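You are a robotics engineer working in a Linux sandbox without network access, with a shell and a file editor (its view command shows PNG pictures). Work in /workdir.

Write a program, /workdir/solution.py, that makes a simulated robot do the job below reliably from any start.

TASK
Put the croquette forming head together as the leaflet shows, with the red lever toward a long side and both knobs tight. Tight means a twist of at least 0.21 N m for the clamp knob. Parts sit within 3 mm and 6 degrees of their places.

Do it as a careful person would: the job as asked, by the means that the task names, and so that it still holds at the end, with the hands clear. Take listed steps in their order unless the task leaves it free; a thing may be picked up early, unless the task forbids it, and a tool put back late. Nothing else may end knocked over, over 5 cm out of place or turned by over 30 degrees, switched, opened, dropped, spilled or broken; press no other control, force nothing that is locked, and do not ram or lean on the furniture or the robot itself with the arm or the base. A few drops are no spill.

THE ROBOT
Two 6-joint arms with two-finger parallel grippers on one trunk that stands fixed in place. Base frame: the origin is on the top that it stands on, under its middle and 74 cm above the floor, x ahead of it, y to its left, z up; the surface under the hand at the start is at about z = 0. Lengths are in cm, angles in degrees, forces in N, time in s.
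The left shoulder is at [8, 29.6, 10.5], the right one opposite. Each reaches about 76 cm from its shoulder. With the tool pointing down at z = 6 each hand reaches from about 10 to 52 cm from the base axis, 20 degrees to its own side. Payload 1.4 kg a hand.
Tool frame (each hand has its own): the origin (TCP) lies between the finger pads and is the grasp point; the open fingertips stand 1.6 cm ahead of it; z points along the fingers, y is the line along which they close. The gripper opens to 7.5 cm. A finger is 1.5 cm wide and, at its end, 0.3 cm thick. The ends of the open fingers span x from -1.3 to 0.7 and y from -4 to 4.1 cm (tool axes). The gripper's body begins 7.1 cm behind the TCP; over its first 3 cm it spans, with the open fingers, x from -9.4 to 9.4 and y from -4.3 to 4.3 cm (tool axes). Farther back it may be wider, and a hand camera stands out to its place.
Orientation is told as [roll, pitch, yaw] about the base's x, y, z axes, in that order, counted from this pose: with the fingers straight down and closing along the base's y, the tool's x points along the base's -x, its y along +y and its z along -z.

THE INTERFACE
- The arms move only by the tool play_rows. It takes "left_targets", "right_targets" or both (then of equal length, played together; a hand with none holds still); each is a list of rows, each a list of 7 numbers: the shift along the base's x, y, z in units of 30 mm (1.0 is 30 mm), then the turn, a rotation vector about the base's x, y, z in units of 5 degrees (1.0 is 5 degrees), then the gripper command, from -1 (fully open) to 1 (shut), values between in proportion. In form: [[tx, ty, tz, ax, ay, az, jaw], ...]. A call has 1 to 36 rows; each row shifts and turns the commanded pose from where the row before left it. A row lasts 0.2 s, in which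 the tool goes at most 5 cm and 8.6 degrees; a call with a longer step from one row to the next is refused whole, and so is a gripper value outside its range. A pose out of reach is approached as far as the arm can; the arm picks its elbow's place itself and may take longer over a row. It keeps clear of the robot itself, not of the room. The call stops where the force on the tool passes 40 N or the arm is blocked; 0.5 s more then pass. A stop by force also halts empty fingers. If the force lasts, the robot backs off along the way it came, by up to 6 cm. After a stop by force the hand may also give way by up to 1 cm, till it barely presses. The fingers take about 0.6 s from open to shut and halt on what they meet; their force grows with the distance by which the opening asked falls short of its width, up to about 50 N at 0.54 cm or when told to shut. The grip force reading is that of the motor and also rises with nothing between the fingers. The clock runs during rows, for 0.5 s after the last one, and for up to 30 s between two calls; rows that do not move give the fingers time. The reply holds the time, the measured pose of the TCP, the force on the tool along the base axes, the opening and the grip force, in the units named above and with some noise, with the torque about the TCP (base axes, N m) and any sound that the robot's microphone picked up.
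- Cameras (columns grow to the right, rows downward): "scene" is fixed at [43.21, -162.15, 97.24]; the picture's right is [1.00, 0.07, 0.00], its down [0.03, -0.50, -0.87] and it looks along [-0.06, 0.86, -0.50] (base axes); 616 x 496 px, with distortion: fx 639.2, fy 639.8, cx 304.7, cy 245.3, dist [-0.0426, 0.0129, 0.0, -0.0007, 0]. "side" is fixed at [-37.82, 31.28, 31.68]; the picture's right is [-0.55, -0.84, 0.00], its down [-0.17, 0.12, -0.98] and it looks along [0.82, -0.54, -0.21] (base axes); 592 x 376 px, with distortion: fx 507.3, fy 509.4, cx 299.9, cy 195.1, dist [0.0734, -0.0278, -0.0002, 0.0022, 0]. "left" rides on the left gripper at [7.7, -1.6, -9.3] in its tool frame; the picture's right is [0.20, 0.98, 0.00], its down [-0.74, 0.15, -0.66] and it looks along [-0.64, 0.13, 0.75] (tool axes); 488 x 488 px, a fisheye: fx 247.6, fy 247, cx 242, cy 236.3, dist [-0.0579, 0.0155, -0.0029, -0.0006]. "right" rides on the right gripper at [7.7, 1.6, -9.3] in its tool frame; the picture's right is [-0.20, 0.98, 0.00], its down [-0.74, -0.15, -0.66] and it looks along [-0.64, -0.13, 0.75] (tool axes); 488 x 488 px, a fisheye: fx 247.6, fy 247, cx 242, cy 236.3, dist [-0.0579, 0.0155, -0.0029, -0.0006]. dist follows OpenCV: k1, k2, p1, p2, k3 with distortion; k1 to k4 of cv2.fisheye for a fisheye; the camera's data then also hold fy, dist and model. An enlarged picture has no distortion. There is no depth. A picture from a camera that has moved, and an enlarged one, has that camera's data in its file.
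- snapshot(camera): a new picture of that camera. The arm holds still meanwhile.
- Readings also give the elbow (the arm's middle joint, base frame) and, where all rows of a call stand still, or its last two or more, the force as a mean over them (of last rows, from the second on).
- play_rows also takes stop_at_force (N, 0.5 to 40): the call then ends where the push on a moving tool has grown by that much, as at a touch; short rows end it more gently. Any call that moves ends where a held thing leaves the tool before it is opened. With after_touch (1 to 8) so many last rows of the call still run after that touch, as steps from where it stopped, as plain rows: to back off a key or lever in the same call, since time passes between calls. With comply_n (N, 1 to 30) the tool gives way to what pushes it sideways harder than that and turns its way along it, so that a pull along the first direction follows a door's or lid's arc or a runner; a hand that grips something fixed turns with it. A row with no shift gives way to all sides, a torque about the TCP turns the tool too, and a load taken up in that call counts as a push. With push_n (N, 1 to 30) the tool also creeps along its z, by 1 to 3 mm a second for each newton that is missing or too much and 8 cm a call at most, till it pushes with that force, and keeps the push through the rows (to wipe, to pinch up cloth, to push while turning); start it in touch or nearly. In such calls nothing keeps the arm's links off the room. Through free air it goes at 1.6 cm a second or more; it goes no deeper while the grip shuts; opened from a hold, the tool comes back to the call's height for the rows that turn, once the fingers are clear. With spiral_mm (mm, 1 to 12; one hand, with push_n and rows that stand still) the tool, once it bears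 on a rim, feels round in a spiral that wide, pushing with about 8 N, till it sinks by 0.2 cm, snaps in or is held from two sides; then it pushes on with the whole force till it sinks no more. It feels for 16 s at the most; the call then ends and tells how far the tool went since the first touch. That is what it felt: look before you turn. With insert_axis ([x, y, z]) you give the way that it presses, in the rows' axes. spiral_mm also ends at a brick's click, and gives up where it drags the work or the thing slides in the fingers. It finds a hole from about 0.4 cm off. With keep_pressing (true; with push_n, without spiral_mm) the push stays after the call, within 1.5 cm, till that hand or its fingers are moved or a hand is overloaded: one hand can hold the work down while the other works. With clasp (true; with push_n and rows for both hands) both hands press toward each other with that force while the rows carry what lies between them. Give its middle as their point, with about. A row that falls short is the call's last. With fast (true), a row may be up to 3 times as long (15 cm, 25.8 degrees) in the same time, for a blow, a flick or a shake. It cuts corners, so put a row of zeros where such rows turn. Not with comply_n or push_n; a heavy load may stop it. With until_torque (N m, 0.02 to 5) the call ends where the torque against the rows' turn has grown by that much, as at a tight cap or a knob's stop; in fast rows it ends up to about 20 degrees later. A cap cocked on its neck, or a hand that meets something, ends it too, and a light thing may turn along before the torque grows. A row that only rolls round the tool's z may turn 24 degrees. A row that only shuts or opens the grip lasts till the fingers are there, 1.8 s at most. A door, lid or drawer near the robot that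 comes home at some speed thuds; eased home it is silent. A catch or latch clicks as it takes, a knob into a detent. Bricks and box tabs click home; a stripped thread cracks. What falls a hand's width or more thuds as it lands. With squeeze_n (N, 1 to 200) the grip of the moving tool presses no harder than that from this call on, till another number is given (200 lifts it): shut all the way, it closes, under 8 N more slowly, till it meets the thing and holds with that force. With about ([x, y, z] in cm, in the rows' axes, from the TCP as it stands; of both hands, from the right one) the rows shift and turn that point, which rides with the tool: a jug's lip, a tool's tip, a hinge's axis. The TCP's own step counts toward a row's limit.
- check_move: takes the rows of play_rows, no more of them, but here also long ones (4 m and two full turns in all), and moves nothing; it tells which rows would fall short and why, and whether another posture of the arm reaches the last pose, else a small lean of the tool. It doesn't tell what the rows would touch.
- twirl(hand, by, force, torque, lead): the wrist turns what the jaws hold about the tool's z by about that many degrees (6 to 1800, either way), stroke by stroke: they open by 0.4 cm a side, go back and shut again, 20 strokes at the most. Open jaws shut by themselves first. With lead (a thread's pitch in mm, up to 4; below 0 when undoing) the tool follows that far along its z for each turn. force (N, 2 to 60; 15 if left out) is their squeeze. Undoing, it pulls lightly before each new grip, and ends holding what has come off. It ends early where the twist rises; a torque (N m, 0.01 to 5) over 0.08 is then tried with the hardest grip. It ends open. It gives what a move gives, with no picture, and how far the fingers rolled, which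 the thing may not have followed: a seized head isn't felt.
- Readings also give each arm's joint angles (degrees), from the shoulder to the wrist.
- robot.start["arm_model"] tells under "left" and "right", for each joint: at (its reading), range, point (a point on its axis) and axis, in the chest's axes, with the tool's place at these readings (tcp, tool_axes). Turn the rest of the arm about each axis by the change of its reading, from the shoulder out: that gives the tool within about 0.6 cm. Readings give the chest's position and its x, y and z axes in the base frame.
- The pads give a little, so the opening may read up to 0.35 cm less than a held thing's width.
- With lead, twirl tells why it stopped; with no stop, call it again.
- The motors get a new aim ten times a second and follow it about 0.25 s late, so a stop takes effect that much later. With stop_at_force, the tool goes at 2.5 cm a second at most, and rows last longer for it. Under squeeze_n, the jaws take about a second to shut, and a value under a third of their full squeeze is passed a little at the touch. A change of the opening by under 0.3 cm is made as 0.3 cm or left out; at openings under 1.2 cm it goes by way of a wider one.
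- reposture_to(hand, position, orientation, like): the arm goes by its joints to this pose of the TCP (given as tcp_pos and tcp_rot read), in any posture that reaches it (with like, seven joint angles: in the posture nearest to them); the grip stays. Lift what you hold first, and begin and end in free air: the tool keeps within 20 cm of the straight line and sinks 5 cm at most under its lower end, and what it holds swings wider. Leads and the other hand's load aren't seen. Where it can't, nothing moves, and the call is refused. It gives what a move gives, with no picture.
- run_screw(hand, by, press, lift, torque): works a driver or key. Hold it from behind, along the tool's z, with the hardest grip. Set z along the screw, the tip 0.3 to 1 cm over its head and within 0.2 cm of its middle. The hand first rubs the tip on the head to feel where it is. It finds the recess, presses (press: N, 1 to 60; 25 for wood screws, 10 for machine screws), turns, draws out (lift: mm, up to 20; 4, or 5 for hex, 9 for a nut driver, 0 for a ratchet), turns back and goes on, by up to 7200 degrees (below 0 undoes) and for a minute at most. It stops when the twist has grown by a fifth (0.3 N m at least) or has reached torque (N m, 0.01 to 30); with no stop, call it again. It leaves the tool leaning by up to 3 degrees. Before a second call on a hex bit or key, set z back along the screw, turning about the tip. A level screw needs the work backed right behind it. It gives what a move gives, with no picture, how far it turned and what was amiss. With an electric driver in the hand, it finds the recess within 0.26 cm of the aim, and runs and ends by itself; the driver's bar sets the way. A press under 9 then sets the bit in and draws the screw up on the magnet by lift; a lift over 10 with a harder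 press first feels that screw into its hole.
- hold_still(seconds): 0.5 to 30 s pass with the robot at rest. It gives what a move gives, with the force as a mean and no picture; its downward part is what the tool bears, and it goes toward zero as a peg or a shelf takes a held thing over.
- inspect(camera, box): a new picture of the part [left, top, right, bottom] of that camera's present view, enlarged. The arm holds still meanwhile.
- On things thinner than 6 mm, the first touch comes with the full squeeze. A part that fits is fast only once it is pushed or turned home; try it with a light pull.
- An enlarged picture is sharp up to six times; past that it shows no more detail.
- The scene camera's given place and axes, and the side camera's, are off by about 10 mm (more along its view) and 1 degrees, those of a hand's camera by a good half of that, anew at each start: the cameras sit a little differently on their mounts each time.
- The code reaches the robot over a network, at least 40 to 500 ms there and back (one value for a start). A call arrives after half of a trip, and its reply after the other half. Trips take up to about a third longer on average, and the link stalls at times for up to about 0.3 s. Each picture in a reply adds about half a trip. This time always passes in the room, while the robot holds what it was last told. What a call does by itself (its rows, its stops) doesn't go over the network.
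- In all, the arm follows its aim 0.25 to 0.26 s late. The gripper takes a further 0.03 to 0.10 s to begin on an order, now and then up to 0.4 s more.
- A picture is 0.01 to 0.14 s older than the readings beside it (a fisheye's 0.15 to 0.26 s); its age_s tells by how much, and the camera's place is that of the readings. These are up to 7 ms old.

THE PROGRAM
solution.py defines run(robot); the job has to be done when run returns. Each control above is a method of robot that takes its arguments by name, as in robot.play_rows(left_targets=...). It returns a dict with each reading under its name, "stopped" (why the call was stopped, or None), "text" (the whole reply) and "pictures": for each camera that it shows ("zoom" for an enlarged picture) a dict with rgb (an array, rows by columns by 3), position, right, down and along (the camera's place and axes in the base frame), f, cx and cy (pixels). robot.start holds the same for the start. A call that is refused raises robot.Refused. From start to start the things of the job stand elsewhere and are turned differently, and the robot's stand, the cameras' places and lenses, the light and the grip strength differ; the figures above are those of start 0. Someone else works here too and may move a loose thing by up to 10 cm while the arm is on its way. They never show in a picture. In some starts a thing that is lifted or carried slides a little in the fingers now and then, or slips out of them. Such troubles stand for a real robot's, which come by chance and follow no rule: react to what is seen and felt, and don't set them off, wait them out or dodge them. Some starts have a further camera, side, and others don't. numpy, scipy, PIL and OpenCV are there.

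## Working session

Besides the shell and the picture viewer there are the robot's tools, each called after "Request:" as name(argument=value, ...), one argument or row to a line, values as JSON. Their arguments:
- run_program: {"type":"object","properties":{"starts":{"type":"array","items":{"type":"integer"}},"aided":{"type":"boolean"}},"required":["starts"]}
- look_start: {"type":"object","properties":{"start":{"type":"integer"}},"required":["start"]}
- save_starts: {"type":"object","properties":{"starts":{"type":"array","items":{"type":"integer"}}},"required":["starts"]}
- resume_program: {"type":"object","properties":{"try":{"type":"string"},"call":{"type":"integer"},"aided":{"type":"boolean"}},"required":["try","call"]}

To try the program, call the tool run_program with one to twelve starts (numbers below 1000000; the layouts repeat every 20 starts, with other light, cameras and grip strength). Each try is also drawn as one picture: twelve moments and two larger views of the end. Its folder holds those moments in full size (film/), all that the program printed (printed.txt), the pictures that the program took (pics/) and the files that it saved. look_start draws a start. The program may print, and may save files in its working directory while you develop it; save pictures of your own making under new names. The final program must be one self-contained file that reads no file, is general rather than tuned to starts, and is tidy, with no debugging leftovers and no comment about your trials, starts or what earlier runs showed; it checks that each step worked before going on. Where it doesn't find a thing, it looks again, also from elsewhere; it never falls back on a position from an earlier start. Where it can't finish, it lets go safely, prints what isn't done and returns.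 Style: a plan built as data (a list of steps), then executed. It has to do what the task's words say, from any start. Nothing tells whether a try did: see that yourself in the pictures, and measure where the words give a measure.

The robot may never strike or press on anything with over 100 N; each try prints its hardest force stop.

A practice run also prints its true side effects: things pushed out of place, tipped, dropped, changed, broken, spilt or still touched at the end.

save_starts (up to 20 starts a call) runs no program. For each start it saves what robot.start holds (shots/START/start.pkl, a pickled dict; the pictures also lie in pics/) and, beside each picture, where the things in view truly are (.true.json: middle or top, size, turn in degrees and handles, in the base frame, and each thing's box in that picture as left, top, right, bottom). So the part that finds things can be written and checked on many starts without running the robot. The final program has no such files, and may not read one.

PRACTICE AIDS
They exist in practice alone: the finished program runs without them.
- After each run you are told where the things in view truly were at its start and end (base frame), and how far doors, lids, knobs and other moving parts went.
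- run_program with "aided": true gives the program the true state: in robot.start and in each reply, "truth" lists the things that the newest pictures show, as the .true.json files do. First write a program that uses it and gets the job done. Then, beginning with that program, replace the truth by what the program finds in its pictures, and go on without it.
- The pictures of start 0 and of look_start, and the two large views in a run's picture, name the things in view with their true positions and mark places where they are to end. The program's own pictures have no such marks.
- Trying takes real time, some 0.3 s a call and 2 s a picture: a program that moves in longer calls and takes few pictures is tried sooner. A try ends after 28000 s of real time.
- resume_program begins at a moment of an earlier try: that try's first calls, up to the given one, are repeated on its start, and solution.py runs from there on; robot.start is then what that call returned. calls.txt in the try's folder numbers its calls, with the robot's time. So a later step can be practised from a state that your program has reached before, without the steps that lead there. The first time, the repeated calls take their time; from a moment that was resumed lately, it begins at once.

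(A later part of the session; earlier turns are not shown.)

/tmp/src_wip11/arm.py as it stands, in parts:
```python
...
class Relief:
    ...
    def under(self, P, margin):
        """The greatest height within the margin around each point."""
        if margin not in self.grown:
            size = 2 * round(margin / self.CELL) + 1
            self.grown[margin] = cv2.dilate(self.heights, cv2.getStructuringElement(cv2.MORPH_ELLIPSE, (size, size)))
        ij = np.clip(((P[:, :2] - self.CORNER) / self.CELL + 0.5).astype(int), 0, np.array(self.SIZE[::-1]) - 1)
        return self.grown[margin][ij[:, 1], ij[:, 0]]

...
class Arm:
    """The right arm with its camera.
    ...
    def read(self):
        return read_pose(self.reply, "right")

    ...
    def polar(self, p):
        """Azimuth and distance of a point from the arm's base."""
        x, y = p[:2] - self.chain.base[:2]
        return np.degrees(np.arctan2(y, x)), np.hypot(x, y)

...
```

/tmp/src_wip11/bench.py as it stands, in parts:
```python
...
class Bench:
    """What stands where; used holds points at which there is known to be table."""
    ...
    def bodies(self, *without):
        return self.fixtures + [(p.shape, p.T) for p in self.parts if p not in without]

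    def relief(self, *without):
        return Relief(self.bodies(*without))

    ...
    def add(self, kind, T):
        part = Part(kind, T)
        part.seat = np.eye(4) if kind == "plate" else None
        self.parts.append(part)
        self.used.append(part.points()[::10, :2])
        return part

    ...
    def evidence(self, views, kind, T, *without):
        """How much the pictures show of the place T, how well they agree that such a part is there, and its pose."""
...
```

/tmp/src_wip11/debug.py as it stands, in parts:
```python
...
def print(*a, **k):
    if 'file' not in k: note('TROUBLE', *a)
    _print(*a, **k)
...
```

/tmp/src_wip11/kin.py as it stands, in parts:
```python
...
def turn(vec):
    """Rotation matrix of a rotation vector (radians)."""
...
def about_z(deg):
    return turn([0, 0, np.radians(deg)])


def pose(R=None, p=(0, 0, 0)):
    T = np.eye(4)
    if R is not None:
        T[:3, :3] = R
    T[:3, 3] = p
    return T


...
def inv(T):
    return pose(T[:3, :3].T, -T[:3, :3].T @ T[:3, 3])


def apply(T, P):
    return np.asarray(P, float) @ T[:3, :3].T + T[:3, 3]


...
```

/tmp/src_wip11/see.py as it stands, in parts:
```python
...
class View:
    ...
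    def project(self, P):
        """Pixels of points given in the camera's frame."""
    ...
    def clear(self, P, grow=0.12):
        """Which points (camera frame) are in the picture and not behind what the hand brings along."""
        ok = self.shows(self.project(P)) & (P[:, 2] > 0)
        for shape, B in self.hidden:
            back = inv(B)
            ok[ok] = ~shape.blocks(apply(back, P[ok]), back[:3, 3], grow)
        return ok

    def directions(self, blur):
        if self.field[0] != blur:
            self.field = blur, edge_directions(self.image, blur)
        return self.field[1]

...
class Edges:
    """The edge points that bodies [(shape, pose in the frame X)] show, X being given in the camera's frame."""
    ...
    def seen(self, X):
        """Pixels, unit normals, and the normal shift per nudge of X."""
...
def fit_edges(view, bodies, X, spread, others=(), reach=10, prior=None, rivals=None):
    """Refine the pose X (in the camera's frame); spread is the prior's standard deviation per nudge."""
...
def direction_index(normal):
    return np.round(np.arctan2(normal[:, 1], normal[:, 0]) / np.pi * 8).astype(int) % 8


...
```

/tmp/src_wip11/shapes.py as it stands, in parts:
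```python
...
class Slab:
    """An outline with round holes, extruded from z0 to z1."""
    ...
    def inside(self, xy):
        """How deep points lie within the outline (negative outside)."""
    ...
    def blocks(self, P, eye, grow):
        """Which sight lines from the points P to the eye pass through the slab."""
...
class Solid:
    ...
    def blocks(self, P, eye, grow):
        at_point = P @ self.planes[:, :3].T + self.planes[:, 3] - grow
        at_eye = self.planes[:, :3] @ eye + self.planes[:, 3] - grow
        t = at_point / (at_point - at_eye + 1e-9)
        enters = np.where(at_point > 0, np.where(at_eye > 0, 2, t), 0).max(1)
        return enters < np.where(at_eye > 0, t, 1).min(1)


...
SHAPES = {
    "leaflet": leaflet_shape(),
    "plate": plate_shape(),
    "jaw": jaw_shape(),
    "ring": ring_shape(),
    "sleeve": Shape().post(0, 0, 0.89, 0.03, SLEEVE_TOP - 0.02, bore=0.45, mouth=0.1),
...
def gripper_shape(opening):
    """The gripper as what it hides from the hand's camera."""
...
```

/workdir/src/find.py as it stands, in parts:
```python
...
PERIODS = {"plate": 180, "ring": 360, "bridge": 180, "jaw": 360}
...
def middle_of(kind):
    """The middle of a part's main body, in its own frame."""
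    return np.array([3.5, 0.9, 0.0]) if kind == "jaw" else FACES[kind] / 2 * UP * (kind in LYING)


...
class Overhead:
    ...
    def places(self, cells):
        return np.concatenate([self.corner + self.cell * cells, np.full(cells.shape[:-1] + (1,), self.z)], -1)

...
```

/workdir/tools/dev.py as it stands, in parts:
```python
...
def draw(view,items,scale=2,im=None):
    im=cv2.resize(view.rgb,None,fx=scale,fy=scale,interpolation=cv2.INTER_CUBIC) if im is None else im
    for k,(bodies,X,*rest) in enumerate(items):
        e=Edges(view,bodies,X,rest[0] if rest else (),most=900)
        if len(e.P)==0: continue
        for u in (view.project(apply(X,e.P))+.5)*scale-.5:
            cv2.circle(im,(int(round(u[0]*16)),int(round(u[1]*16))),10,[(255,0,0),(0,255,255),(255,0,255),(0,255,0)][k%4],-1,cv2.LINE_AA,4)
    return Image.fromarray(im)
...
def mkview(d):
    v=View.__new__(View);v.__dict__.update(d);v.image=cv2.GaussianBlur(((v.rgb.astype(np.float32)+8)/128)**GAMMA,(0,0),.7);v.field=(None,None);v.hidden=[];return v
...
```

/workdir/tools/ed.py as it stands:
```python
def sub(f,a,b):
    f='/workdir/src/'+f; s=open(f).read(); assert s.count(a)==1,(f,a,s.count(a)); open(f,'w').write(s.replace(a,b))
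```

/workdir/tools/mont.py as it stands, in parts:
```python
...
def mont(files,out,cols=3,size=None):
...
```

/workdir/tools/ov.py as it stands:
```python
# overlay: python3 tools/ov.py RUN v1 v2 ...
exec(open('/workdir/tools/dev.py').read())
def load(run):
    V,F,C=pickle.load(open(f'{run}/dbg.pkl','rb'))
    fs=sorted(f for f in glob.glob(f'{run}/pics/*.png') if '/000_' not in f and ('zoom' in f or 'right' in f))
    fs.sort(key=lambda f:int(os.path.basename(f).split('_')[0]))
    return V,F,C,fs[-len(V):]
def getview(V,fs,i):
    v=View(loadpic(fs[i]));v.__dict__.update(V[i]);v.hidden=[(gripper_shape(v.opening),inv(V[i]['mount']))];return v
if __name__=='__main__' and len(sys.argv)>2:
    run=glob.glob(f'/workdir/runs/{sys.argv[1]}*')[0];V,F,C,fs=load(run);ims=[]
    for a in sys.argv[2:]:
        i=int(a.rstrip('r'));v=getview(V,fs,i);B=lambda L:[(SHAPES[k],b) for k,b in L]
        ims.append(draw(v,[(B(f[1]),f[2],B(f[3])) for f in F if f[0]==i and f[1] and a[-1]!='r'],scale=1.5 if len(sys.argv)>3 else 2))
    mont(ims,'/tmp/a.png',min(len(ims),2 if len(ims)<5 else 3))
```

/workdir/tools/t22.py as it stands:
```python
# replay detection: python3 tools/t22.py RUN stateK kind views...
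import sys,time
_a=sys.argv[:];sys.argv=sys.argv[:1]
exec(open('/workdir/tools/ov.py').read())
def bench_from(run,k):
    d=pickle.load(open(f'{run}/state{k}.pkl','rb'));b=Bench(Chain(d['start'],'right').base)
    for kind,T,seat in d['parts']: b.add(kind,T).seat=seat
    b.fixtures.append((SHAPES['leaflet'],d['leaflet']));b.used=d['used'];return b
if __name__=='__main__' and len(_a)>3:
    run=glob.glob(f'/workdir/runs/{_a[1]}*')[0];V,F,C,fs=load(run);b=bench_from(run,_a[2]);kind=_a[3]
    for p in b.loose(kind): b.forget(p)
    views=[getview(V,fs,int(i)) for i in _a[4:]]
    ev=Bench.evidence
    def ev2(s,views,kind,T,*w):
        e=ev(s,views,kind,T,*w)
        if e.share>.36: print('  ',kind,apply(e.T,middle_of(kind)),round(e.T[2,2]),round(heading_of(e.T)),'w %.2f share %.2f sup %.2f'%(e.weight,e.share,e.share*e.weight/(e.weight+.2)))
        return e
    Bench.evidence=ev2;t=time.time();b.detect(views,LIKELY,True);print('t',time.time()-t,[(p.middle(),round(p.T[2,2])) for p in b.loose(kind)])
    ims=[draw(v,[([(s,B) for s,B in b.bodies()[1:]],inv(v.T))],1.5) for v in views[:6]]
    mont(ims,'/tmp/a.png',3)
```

View /tmp/a.png

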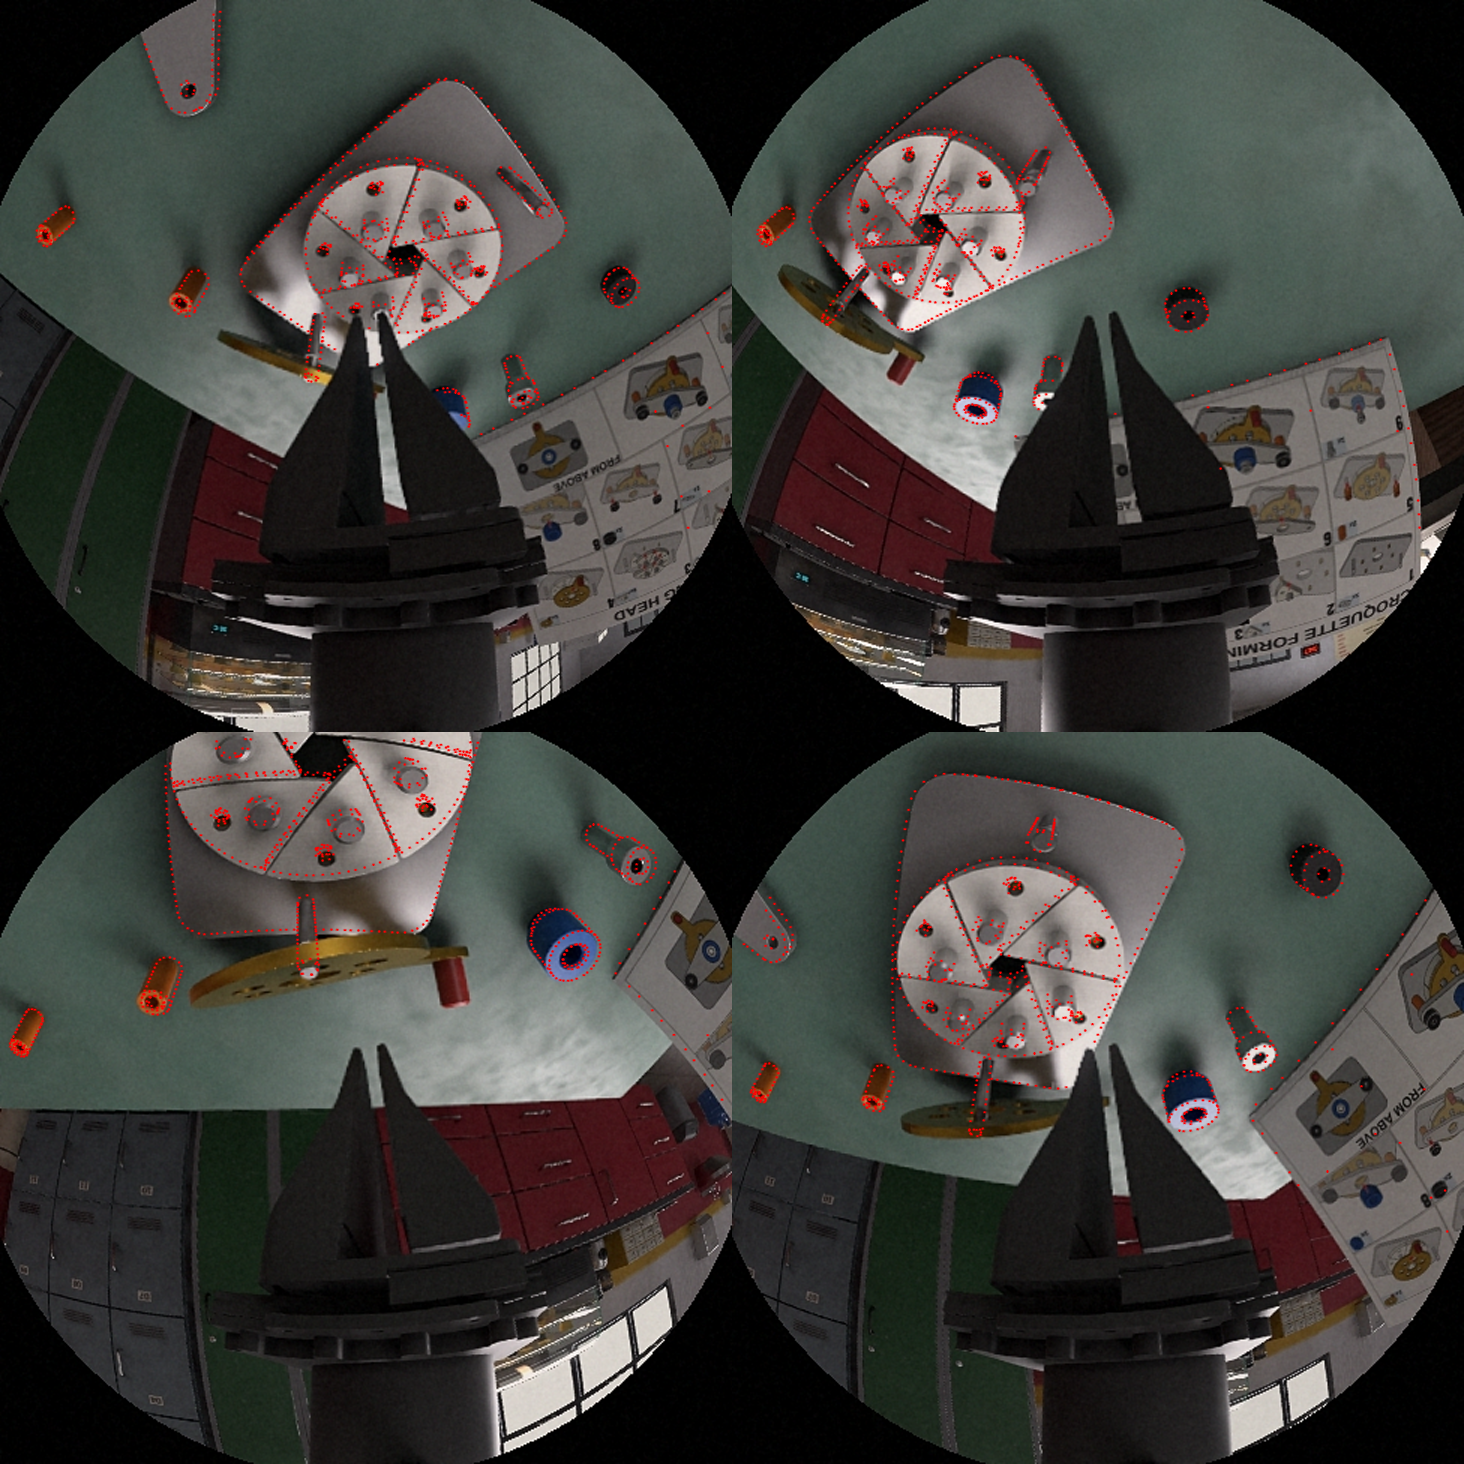

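```bash
cd /workdir; cat > src/sprawl.py <<'E'


# ---------------------------------------------------------------- finding a part that has come down askew

# By how many degrees a part may be tilted, and in what steps its turns are tried.
SPRAWLS = {"ring": (75, 11), "bridge": (65, 9), "jaw": (180, 18)}
ROUND_SPRAWL = (180, 18)
ASKEW = np.array([0.6, 0.6, 0.6, 0.12, 0.12, 0.15])


def spread_axes(steepest, step):
    """Turns that tip the upright by up to steepest degrees, evenly spread at about that step."""
    tips = []
    for tilt in np.arange(0, steepest + 1, step):
        count = max(1, round(360 * np.sin(np.radians(tilt)) / step))
        tips += [turn([*polar(np.radians(tilt), a), 0]) for a in np.arange(count) * 360 / count]
    return tips


class EdgeCloud:
    """How well the pictures agree on an edge, for each direction and each cell of the space over the table."""

    CELL, HALF, HEIGHT = 0.5, 19.0, 12.0
    DIRECTIONS = np.array([R[:, 2] for R in spread_axes(80, 26)])

    def __init__(self, views, centre, relief):
        across = np.arange(-self.HALF, self.HALF, self.CELL)
        z, y, x = np.meshgrid(np.arange(0, self.HEIGHT, self.CELL), across, across, indexing="ij")
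        self.places = np.stack([centre[0] + x, centre[1] + y, z], -1)
        P = self.places.reshape(-1, 3)
        total, count = np.zeros((len(self.DIRECTIONS), len(P)), np.float32), np.full(len(P), 1.0, np.float32)
        for view in views:
            eye, field = inv(view.T), view.directions(5)
            shown = np.nonzero(view.clear(apply(eye, P), 0.3))[0]
            uv, *beside = (view.project(apply(eye, P[shown] + d)) for d in np.eye(4, 3, -1) / 10)
            column, row = np.round(uv).astype(int).T
            edges = field[:, row, column] - field[:, row, column].mean(0, np.float32)
            for layer, along in zip(total, np.tensordot(self.DIRECTIONS, beside - uv, 1)):
                layer[shown] += edges[(direction_index(along) + 4) % 8, np.arange(len(shown))]
            count[shown] += 1
        known = (relief.under(P, 0.25) > 0) & (relief.under(P, 0.25) > P[:, 2] - 0.3)
        agreement = (total.clip(0) / count) ** 2 / 255 * ~known
        self.layers = agreement.reshape(-1, *z.shape).astype(np.uint16)

    def matches(self, kind, most):
        """The likeliest poses of a part, however it lies."""
        shape, (steepest, step) = SHAPES[kind], SPRAWLS.get(kind, ROUND_SPRAWL)
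        pick = np.linspace(0, len(shape.points) - 1, 80).astype(int)
        points, tangents, found = shape.points[pick] - middle_of(kind), shape.tangents[pick], []
        for tip, yaw in product(spread_axes(steepest, step), range(0, PERIODS.get(kind, 1), step)):
            R = tip @ about_z(yaw)
            cells = np.round(points @ R.T / self.CELL).astype(int)[:, ::-1]
            first = -cells.min(0)
            size = self.layers.shape[1:] - np.ptp(cells, axis=0)
            size[0] = min(size[0], 10)
            if size[0] > 0:
                total = np.zeros(size, np.uint16)
                for k, (z, y, x) in zip(np.abs(tangents @ R.T @ self.DIRECTIONS.T).argmax(1), cells + first):
                    total += self.layers[k, z:z + size[0], y:y + size[1], x:x + size[2]]
                middle = self.places[tuple(first + np.unravel_index(total.argmax(), size))]
                found.append((total.max(), pose(R, middle - R @ middle_of(kind))))
        chosen = []
        for score, T in sorted(found, key=lambda f: -int(f[0])):
            if len(chosen) < most and all(np.abs(apply(T, points) - apply(U, points)).max() > 2.0 for _, U in chosen):
                chosen.append((score, T))
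        return chosen


def fit_askew(views, kind, T, others):
    """Refine a rough pose in several pictures, one after the other."""
    middle = pose(p=middle_of(kind))
    for reach in (10, 5):
        doubt = np.diag(ASKEW ** 2)
        for view in views:
            eye = inv(view.T)
            fit = fit_edges(view, [(SHAPES[kind], inv(middle))], eye @ T @ middle, doubt,
                            [(shape, eye @ B) for shape, B in others], reach)
            T = view.T @ fit.X @ inv(middle)
            doubt = np.linalg.inv(np.linalg.inv(doubt) + fit.info) + np.diag((ASKEW / 4) ** 2)
    return T
E
cat > tools/t37.py <<'E'
# sprawl finder: t37.py CASE
import sys,time
_b=sys.argv[:];sys.argv=sys.argv[:1]
exec(open('/workdir/tools/t22.py').read())
if 'EdgeCloud' not in globals(): exec(open('/workdir/src/sprawl.py').read())
def case(name):
    d=pickle.load(open(f'/workdir/cases/{name}.pkl','rb'))
    class R: start=d['arm']['start']
    arm=Arm(R);arm.offsets,arm.mount=d['arm']['offsets'],d['arm']['mount'];b=Bench(arm.chain.base)
    for kind,T,seat in d['parts']: b.add(kind,T).seat=seat
    b.fixtures.append((SHAPES['leaflet'],d['leaflet']));b.used=d['used']
    views=[]
    for x in d['views']:
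        v=mkview(x);v.hidden=[(gripper_shape(v.opening),inv(arm.mount))];views.append(v)
    return arm,b,views,d['kind'],d['c']
if __name__=='__main__' and len(_b)>1:
    arm,b,views,kind,c=case(_b[1])
    def worth(v):
        q=apply(inv(v.T),c); return np.linalg.norm(q)**2/max(q[2],1e-3)
    near=sorted(views,key=worth)[:6];print(len(views),[round(worth(v)) for v in sorted(views,key=worth)])
    t=time.time();cl=EdgeCloud(near,c,b.relief());print('cloud',time.time()-t,len(cl.DIRECTIONS));t=time.time()
    M=cl.matches(kind,12);print('match',time.time()-t);out=[]
    for s,T0 in M:
        T=fit_askew(near,kind,T0,b.bodies());e=b.evidence(near,kind,T);out.append((e.share,T))
        print(s,apply(T0,middle_of(kind)),apply(T,middle_of(kind)),T[:3,2],'tilt %.0f'%np.degrees(np.arccos(T[2,2])),'minz %.2f'%apply(T,SHAPES[kind].points)[:,2].min(),'w %.2f share %.2f'%(e.weight,e.share))
    print('all',time.time()-t);out.sort(key=lambda o:-o[0])
    ims=[draw(v,[([(SHAPES[kind],T)],inv(v.T)) for _,T in out[:1]],1.2) for v in near[:5]]
    ims.append(Image.fromarray(cl.layers.max((0,1)).clip(0,255).astype(np.uint8)[::-1]).resize((585,585),Image.NEAREST).convert('RGB'))
    mont(ims,'/tmp/%s.png'%_b[1],3)
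E
(python3 tools/t37.py 033_start104 > /tmp/o1 2>&1 &  python3 tools/t37.py 032_start55 > /tmp/o2 2>&1; wait); python3 tools/t37.py 032_start99; cat /tmp/o1 /tmp/o2
```

```text
19 [23, 25, 28, 31, 32, 36, 37, 39, 39, 44, 47, 74, 76, 116, 466, 1147404, 1916528, 2134530, 2989507]
cloud 2.8069381713867188 32
match 2.3768393993377686
2252 [43.2 11.9  2.5] [43.342 14.163  1.983] [0.694 0.512 0.506] tilt 60 minz 0.10 w 3.40 share 0.34
2212 [42.7 12.9  2.5] [41.699 13.026  5.348] [0.526 0.124 0.841] tilt 33 minz 3.66 w 3.65 share 0.41
1936 [43.2 12.4  4. ] [44.435 12.852  4.674] [-0.587 -0.228 -0.777] tilt 141 minz 2.06 w 3.59 share 0.44
1921 [42.7 11.9  3. ] [41.952 13.588  5.016] [0.699 0.129 0.703] tilt 45 minz 3.33 w 3.62 share 0.40
1885 [43.2 12.9  4. ] [45.279 12.742  4.401] [-0.585 -0.29  -0.758] tilt 139 minz 1.31 w 3.54 share 0.45
1865 [42.7 11.9  3. ] [43.178 12.527  4.002] [0.58  0.197 0.79 ] tilt 38 minz 2.52 w 3.61 share 0.53
1831 [42.7 12.4  3. ] [42.091 12.344  4.932] [0.598 0.177 0.781] tilt 39 minz 2.82 w 3.65 share 0.46
1825 [42.7 13.4  2.5] [43.294 14.959  3.302] [0.793 0.099 0.601] tilt 53 minz 1.40 w 3.42 share 0.30
1805 [43.7 11.9  2.5] [44.004 12.464  4.14 ] [0.457 0.202 0.866] tilt 30 minz 2.83 w 3.60 share 0.37
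1778 [35.2 19.4  2.5] [35.967 19.763  1.747] [0.558 0.383 0.736] tilt 43 minz -0.49 w 2.58 share 0.50
1746 [44.7 11.9  3.5] [45.783 12.552  4.288] [-0.568 -0.282 -0.774] tilt 141 minz 1.50 w 3.52 share 0.46
1712 [43.7 10.9  2.5] [44.085  9.511  2.891] [0.486 0.372 0.791] tilt 38 minz 0.86 w 3.64 share 0.41
all 5.2955052852630615
21 [24, 27, 28, 30, 30, 31, 33, 33, 35, 37, 42, 43, 45, 51, 58, 61, 67, 91, 93, 118, 230]
cloud 8.464568614959717 32
match 1.395806074142456
1857 [ 65.  -42.5   3. ] [ 67.092 -44.18    1.355] [ 0.377 -0.368  0.85 ] tilt 32 minz -2.54 w 3.09 share 0.60
1830 [ 64.5 -43.    3. ] [ 66.234 -44.751   1.485] [ 0.377 -0.369  0.85 ] tilt 32 minz -2.92 w 3.18 share 0.61
1824 [ 65.  -42.5   3. ] [ 65.486 -41.565   2.495] [ 0.377 -0.364  0.852] tilt 32 minz -0.43 w 3.43 share 0.65
1819 [ 65.5 -42.    3. ] [ 65.56  -43.479   2.337] [ 0.377 -0.372  0.848] tilt 32 minz -1.77 w 3.48 share 0.63
1756 [ 64.  -43.5   3. ] [ 66.78  -43.51    1.077] [ 0.377 -0.364  0.852] tilt 32 minz -1.85 w 3.15 share 0.58
1699 [ 66.5 -40.    3.5] [ 67.434 -40.457   2.9  ] [ 0.351 -0.419  0.837] tilt 33 minz -0.15 w 3.28 share 0.58
1697 [ 65.  -42.5   3. ] [ 66.485 -41.993   2.569] [ 0.377 -0.367  0.85 ] tilt 32 minz -0.37 w 3.26 share 0.61
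1689 [ 62. -45.   3.] [ 64.082 -44.584   2.526] [ 0.37  -0.368  0.853] tilt 31 minz -0.89 w 3.34 share 0.62
1636 [ 64.  -43.5   3. ] [ 65.62  -43.526   2.295] [ 0.377 -0.368  0.85 ] tilt 32 minz -0.65 w 3.35 share 0.69
1619 [ 65.  -42.5   3. ] [ 66.851 -42.201   2.322] [ 0.377 -0.368  0.85 ] tilt 32 minz -0.62 w 3.01 share 0.65
1590 [ 62.5 -43.5   3.5] [ 65.758 -43.798   2.117] [ 0.377 -0.369  0.85 ] tilt 32 minz -0.83 w 3.38 share 0.66
1584 [ 67.  -38.5   4. ] [ 67.628 -38.965   3.378] [ 0.381 -0.369  0.848] tilt 32 minz -0.97 w 3.09 share 0.62
all 8.276684045791626
19 [25, 26, 26, 27, 33, 34, 36, 41, 43, 44, 44, 48, 65, 67, 80, 103, 152, 189, 466]
cloud 8.47801661491394 32
match 1.365464210510254
1517 [ 54.5 -12.5   4. ] [ 54.895 -12.336   3.061] [0.379 0.508 0.774] tilt 39 minz -0.48 w 3.46 share 0.46
1505 [ 52.  -12.5   5. ] [ 53.39  -12.611   4.049] [0.395 0.512 0.763] tilt 40 minz 0.44 w 3.68 share 0.54
1489 [ 54.  -12.5   4. ] [ 54.74  -12.422   3.534] [0.362 0.477 0.801] tilt 37 minz 0.19 w 3.20 share 0.60
1480 [ 54.  -13.5   4.5] [ 54.582 -13.254   3.879] [0.43  0.415 0.801] tilt 37 minz 0.54 w 3.92 share 0.56
1477 [ 54.5 -12.5   4. ] [ 54.839 -13.126   3.614] [0.404 0.467 0.786] tilt 38 minz 0.16 w 3.60 share 0.43
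1414 [ 54.5 -13.    4. ] [ 55.168 -13.768   3.834] [0.409 0.464 0.786] tilt 38 minz 0.38 w 3.61 share 0.39
1412 [ 53.  -12.5   4.5] [ 53.198 -12.161   4.414] [0.36  0.433 0.826] tilt 34 minz 1.27 w 3.54 share 0.57
1407 [ 54.  -12.5   4. ] [ 55.144 -13.138   3.448] [0.399 0.5   0.769] tilt 40 minz -0.12 w 3.21 share 0.56
1403 [ 53.5 -12.5   4.5] [ 54.216 -12.355   3.451] [0.396 0.503 0.768] tilt 40 minz -0.13 w 3.41 share 0.53
1398 [ 50.5 -12.5   6. ] [ 52.59  -12.607   4.46 ] [0.401 0.512 0.76 ] tilt 41 minz -0.22 w 3.79 share 0.62
1377 [ 52. -13.   5.] [ 53.439 -12.963   4.24 ] [0.404 0.475 0.781] tilt 39 minz 0.76 w 3.96 share 0.42
1366 [ 55.5 -13.    3.5] [ 55.437 -12.444   2.993] [0.367 0.5   0.784] tilt 38 minz -0.47 w 2.91 share 0.50
all 7.983038425445557
```

```bash
cd /workdir; python3 - <<'E'
exec(open('/workdir/tools/ed.py').read())
sub('sprawl.py','''class EdgeCloud:''','''def strange_edges(view, bench):
    """Per direction, the picture's edges that the map does not account for."""
    field, eye = view.directions(5), inv(view.T)
    uv, normal, _ = Edges(view, bench.bodies(), eye, most=5000).seen(eye)
    known, (column, row) = np.zeros_like(field), np.round(uv).astype(int).T
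    for beside in (-1, 0, 1):
        known[(direction_index(normal) + beside) % 8, row, column] = 1
    return (field - field.mean(0, np.float32)) * [1 - cv2.dilate(layer, np.ones((11, 11))) for layer in known]


class EdgeCloud:''')
sub('sprawl.py','''centre, relief):
        across''','''centre, bench):
        relief, (leaflet, stand) = bench.relief(), bench.fixtures[1]
        table = Slab(cv2.convexHull(np.vstack(bench.used).astype(np.float32))[:, 0], [], 0, 0)
        across''')
sub('sprawl.py','''            eye, field = inv(view.T), view.directions(5)
            shown = np.nonzero(view.clear(apply(eye, P), 0.3))[0]
''','''            eye, field = inv(view.T), strange_edges(view, bench)
            behind = P + (P - view.T[:3, 3]) * P[:, 2:] / (view.T[2, 3] - P[:, 2:])
            shown = np.nonzero(table.inside(behind[:, :2]) > -MARGIN)[0]
            shown = shown[view.clear(apply(eye, P[shown]), 0.3)]
            shown = shown[~leaflet.blocks(apply(inv(stand), behind[shown]), apply(inv(stand), view.T[:3, 3]), 0.5)]
''')
sub('sprawl.py','''field[:, row, column] - field[:, row, column].mean(0, np.float32)''','field[:, row, column]')
sub('sprawl.py','''ROUND_SPRAWL =''','''MARGIN=1.5
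ROUND_SPRAWL =''')
E
sed -i 's/EdgeCloud(near,c,b.relief())/EdgeCloud(near,c,b)/' tools/t37.py
(python3 tools/t37.py 033_start104 > /tmp/o1 2>&1 &  python3 tools/t37.py 032_start55 > /tmp/o2 2>&1; wait); python3 tools/t37.py 032_start99; cat /tmp/o1 /tmp/o2
```

```text
19 [23, 25, 28, 31, 32, 36, 37, 39, 39, 44, 47, 74, 76, 116, 466, 1147404, 1916528, 2134530, 2989507]
cloud 1.497814655303955 32
match 2.1081602573394775
1243 [38.2  0.9  1.5] [37.771  0.582  1.616] [0.587 0.056 0.808] tilt 36 minz 0.06 w 4.67 share 0.56
1117 [39.2  1.4  0.5] [40.168  1.498 -1.204] [-0.194 -0.065  0.979] tilt 12 minz -1.78 w 4.10 share 0.40
1101 [38.7  1.4  2.5] [38.565  0.873  2.784] [-0.561 -0.11  -0.82 ] tilt 145 minz 0.37 w 4.70 share 0.71
1097 [38.7  0.9  0.5] [38.681  0.845  0.899] [0.573 0.073 0.817] tilt 35 minz -0.08 w 4.52 share 0.42
1059 [38.7  0.9  3. ] [38.515  1.065  4.494] [-0.686 -0.12  -0.718] tilt 136 minz 1.63 w 4.63 share 0.41
1034 [38.7  1.4  0.5] [38.886  0.857 -0.016] [-0.167 -0.201  0.965] tilt 15 minz -0.69 w 4.38 share 0.38
988 [38.7  0.9  1.5] [39.083  0.825  0.101] [-0.42  -0.038  0.907] tilt 25 minz -1.06 w 4.38 share 0.37
939 [37.7  0.9  1.5] [37.725  0.76   1.752] [0.588 0.126 0.799] tilt 37 minz 0.53 w 4.67 share 0.54
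918 [39.2  1.4  2.5] [39.445  1.176  2.055] [-0.53  -0.102 -0.842] tilt 147 minz -0.77 w 4.57 share 0.53
911 [38.7  1.4  0.5] [38.856  1.459 -0.32 ] [-0.033  0.033  0.999] tilt 3 minz -0.38 w 4.30 share 0.32
897 [38.2  0.9  2.5] [38.788  1.528  1.218] [ 0.453  0.255 -0.854] tilt 149 minz -1.40 w 4.39 share 0.46
892 [41.7  2.4  2. ] [42.255  1.495  2.067] [-0.882 -0.139  0.45 ] tilt 63 minz 0.74 w 4.51 share 0.11
all 5.403903245925903
21 [24, 27, 28, 30, 30, 31, 33, 33, 35, 37, 42, 43, 45, 51, 58, 61, 67, 91, 93, 118, 230]
cloud 3.14194917678833 32
match 1.691514015197754
1021 [ 52.  -36.5   4. ] [ 51.388 -36.074   4.054] [ 0.661 -0.305  0.686] tilt 47 minz -0.01 w 5.96 share 0.58
1015 [ 52.  -36.5   4. ] [ 51.46  -36.151   3.987] [ 0.658 -0.311  0.686] tilt 47 minz -0.08 w 5.95 share 0.73
1006 [ 51. -38.   4.] [ 50.762 -37.222   4.152] [ 0.668 -0.292  0.685] tilt 47 minz 0.08 w 5.89 share 0.42
973 [ 51.  -37.5   4. ] [ 50.989 -37.933   3.634] [ 0.651 -0.32   0.689] tilt 46 minz -0.42 w 5.87 share 0.47
960 [ 52. -36.   4.] [ 51.671 -36.178   4.309] [ 0.602 -0.331  0.726] tilt 43 minz 0.47 w 5.96 share 0.51
938 [ 52. -36.   4.] [ 51.38  -36.047   4.085] [ 0.66  -0.304  0.688] tilt 47 minz 0.02 w 5.96 share 0.55
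929 [ 50.5 -38.5   4. ] [ 50.253 -38.77    4.016] [ 0.628 -0.346  0.697] tilt 46 minz 0.01 w 5.92 share 0.45
929 [ 51.  -37.5   4. ] [ 51.291 -37.138   4.203] [ 0.598 -0.336  0.728] tilt 43 minz 0.37 w 5.94 share 0.40
925 [ 51. -38.   4.] [ 51.418 -36.117   4.029] [ 0.658 -0.31   0.687] tilt 47 minz -0.03 w 5.96 share 0.74
911 [ 50.  -38.5   4.5] [ 50.16  -38.567   4.289] [ 0.603 -0.363  0.71 ] tilt 45 minz 0.26 w 5.96 share 0.46
906 [ 51.5 -37.    4. ] [ 51.663 -36.161   4.323] [ 0.602 -0.331  0.727] tilt 43 minz 0.49 w 5.96 share 0.51
873 [ 49.5 -37.5   5.5] [ 51.112 -35.473   4.581] [ 0.658 -0.312  0.686] tilt 47 minz 0.28 w 6.00 share 0.70
all 9.07856011390686
19 [25, 26, 26, 27, 33, 34, 36, 41, 43, 44, 44, 48, 65, 67, 80, 103, 152, 189, 466]
cloud 4.157305002212524 32
match 1.4265742301940918
502 [ 47.5 -21.5   3. ] [ 46.817 -21.654   3.956] [0.198 0.165 0.966] tilt 15 minz 2.52 w 5.48 share 0.69
497 [ 51.  -21.5   4. ] [ 51.178 -20.79    3.922] [0.597 0.224 0.77 ] tilt 40 minz 0.36 w 4.63 share 0.33
493 [ 47.  -21.5   4. ] [ 46.817 -21.655   3.955] [0.197 0.165 0.966] tilt 15 minz 2.52 w 5.48 share 0.69
487 [ 47.  -21.5   4. ] [ 46.798 -21.65    3.977] [0.199 0.162 0.967] tilt 15 minz 1.59 w 5.49 share 0.74
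486 [ 50.  -21.5   4.5] [ 50.819 -20.86    4.485] [0.648 0.18  0.74 ] tilt 42 minz 0.73 w 4.76 share 0.41
480 [ 47.  -21.5   3.5] [ 46.828 -21.657   3.939] [0.192 0.162 0.968] tilt 15 minz 2.54 w 5.69 share 0.57
468 [ 50.  -19.5   4. ] [ 50.097 -19.047   4.615] [0.528 0.293 0.797] tilt 37 minz 1.24 w 4.80 share 0.31
464 [ 47.  -21.5   4. ] [ 46.798 -21.649   3.977] [0.198 0.162 0.967] tilt 15 minz 1.59 w 5.49 share 0.74
461 [ 50.  -21.    4.5] [ 49.189 -21.319   6.026] [0.646 0.207 0.735] tilt 43 minz 2.24 w 5.00 share 0.38
461 [ 50.5 -21.5   4. ] [ 50.584 -21.016   4.734] [0.656 0.179 0.733] tilt 43 minz 0.94 w 4.80 share 0.40
458 [ 50.  -21.5   4.5] [ 50.381 -22.325   5.42 ] [0.64  0.263 0.722] tilt 44 minz 1.38 w 4.90 share 0.39
457 [ 50. -21.   5.] [ 48.449 -21.042   5.85 ] [0.641 0.268 0.719] tilt 44 minz 0.19 w 5.00 share 0.41
all 8.166280746459961
```

```bash
cd /workdir; grep -h "picked w" runs/03[12]_*/log.txt | awk '{print $5}' | sort -n | uniq -c | awk '{printf "%s:%s ",$2,$1}'; echo; grep -h STOPPED runs/03*/log.txt | grep "left the tool" | sed 's/.*tool;//' | cut -c1-120; cat tools/ed.py; cat tools/names.py
```

```text
1.03:1 1.04:51 1.05:38 1.06:58 1.07:5 1.62:3 1.63:4 1.64:3 1.65:4 1.66:2 1.67:4 1.68:6 1.73:3 1.74:1 2.23:1 2.24:4 2.26:3 2.27:1 2.28:2 2.29:1 2.30:1 2.31:1 2.78:1 2.80:1 2.81:4 2.82:2 2.83:3 2.84:2 2.85:1 2.86:2 2.87:8 2.88:1 3.79:1 3.80:2 3.82:1 3.83:4 3.84:2 3.86:4 3.89:3 3.90:1 4.14:1 4.15:2 4.16:5 4.18:3 4.19:3 4.20:5 4.21:2 4.22:4 5.52:1 5.53:2 5.54:7 5.55:2 
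 the commanded pose is now the [53.86, -23.65, 10.48] w 0.0
 the commanded pose is now the [29.58, -33.37, 5.76] w 0.0
 the commanded pose is now th [43.41, -28.36, 11.81] w 0.0
 the commanded pose is now the [42.72, 3.39, 9.94] w 0.0
def sub(f,a,b):
    f='/workdir/src/'+f; s=open(f).read(); assert s.count(a)==1,(f,a,s.count(a)); open(f,'w').write(s.replace(a,b))
import symtable,builtins,sys,ast,re
src=open('/workdir/solution.py').read();top=symtable.symtable(src,'s','exec')
G={s.get_name() for s in top.get_symbols() if s.is_assigned() or s.is_imported() or s.is_namespace()}|set(dir(builtins))
def walk(t):
    for s in t.get_symbols():
        if s.is_global() and s.is_referenced() and s.get_name() not in G:print('UNDEFINED',s.get_name(),'in',t.get_name())
    for c in t.get_children():walk(c)
walk(top)
tree=ast.parse(src);defs={n.name for n in ast.walk(tree) if isinstance(n,ast.FunctionDef)}|{n.attr for n in ast.walk(tree) if isinstance(n,ast.Attribute) and isinstance(n.ctx,ast.Store)}|G|{t.id for n in ast.walk(tree) if isinstance(n,ast.ClassDef) for a in n.body if isinstance(a,ast.Assign) for tt in a.targets for t in ast.walk(tt) if isinstance(t,ast.Name)}
for n in ast.walk(tree):
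    if isinstance(n,ast.Attribute) and n.attr not in defs:
        b=ast.unparse(n.value).split('.')[-1]
        if b in('self','arm','bench','job'):print('NO ATTRIBUTE',b,n.attr,n.lineno)
if len(sys.argv)>1:
    for name in sorted(defs-set(dir(builtins))):
        if len(re.findall(r'\b'+name+r'\b',src))<2 and not name.startswith('__'):print('unused',name)
```

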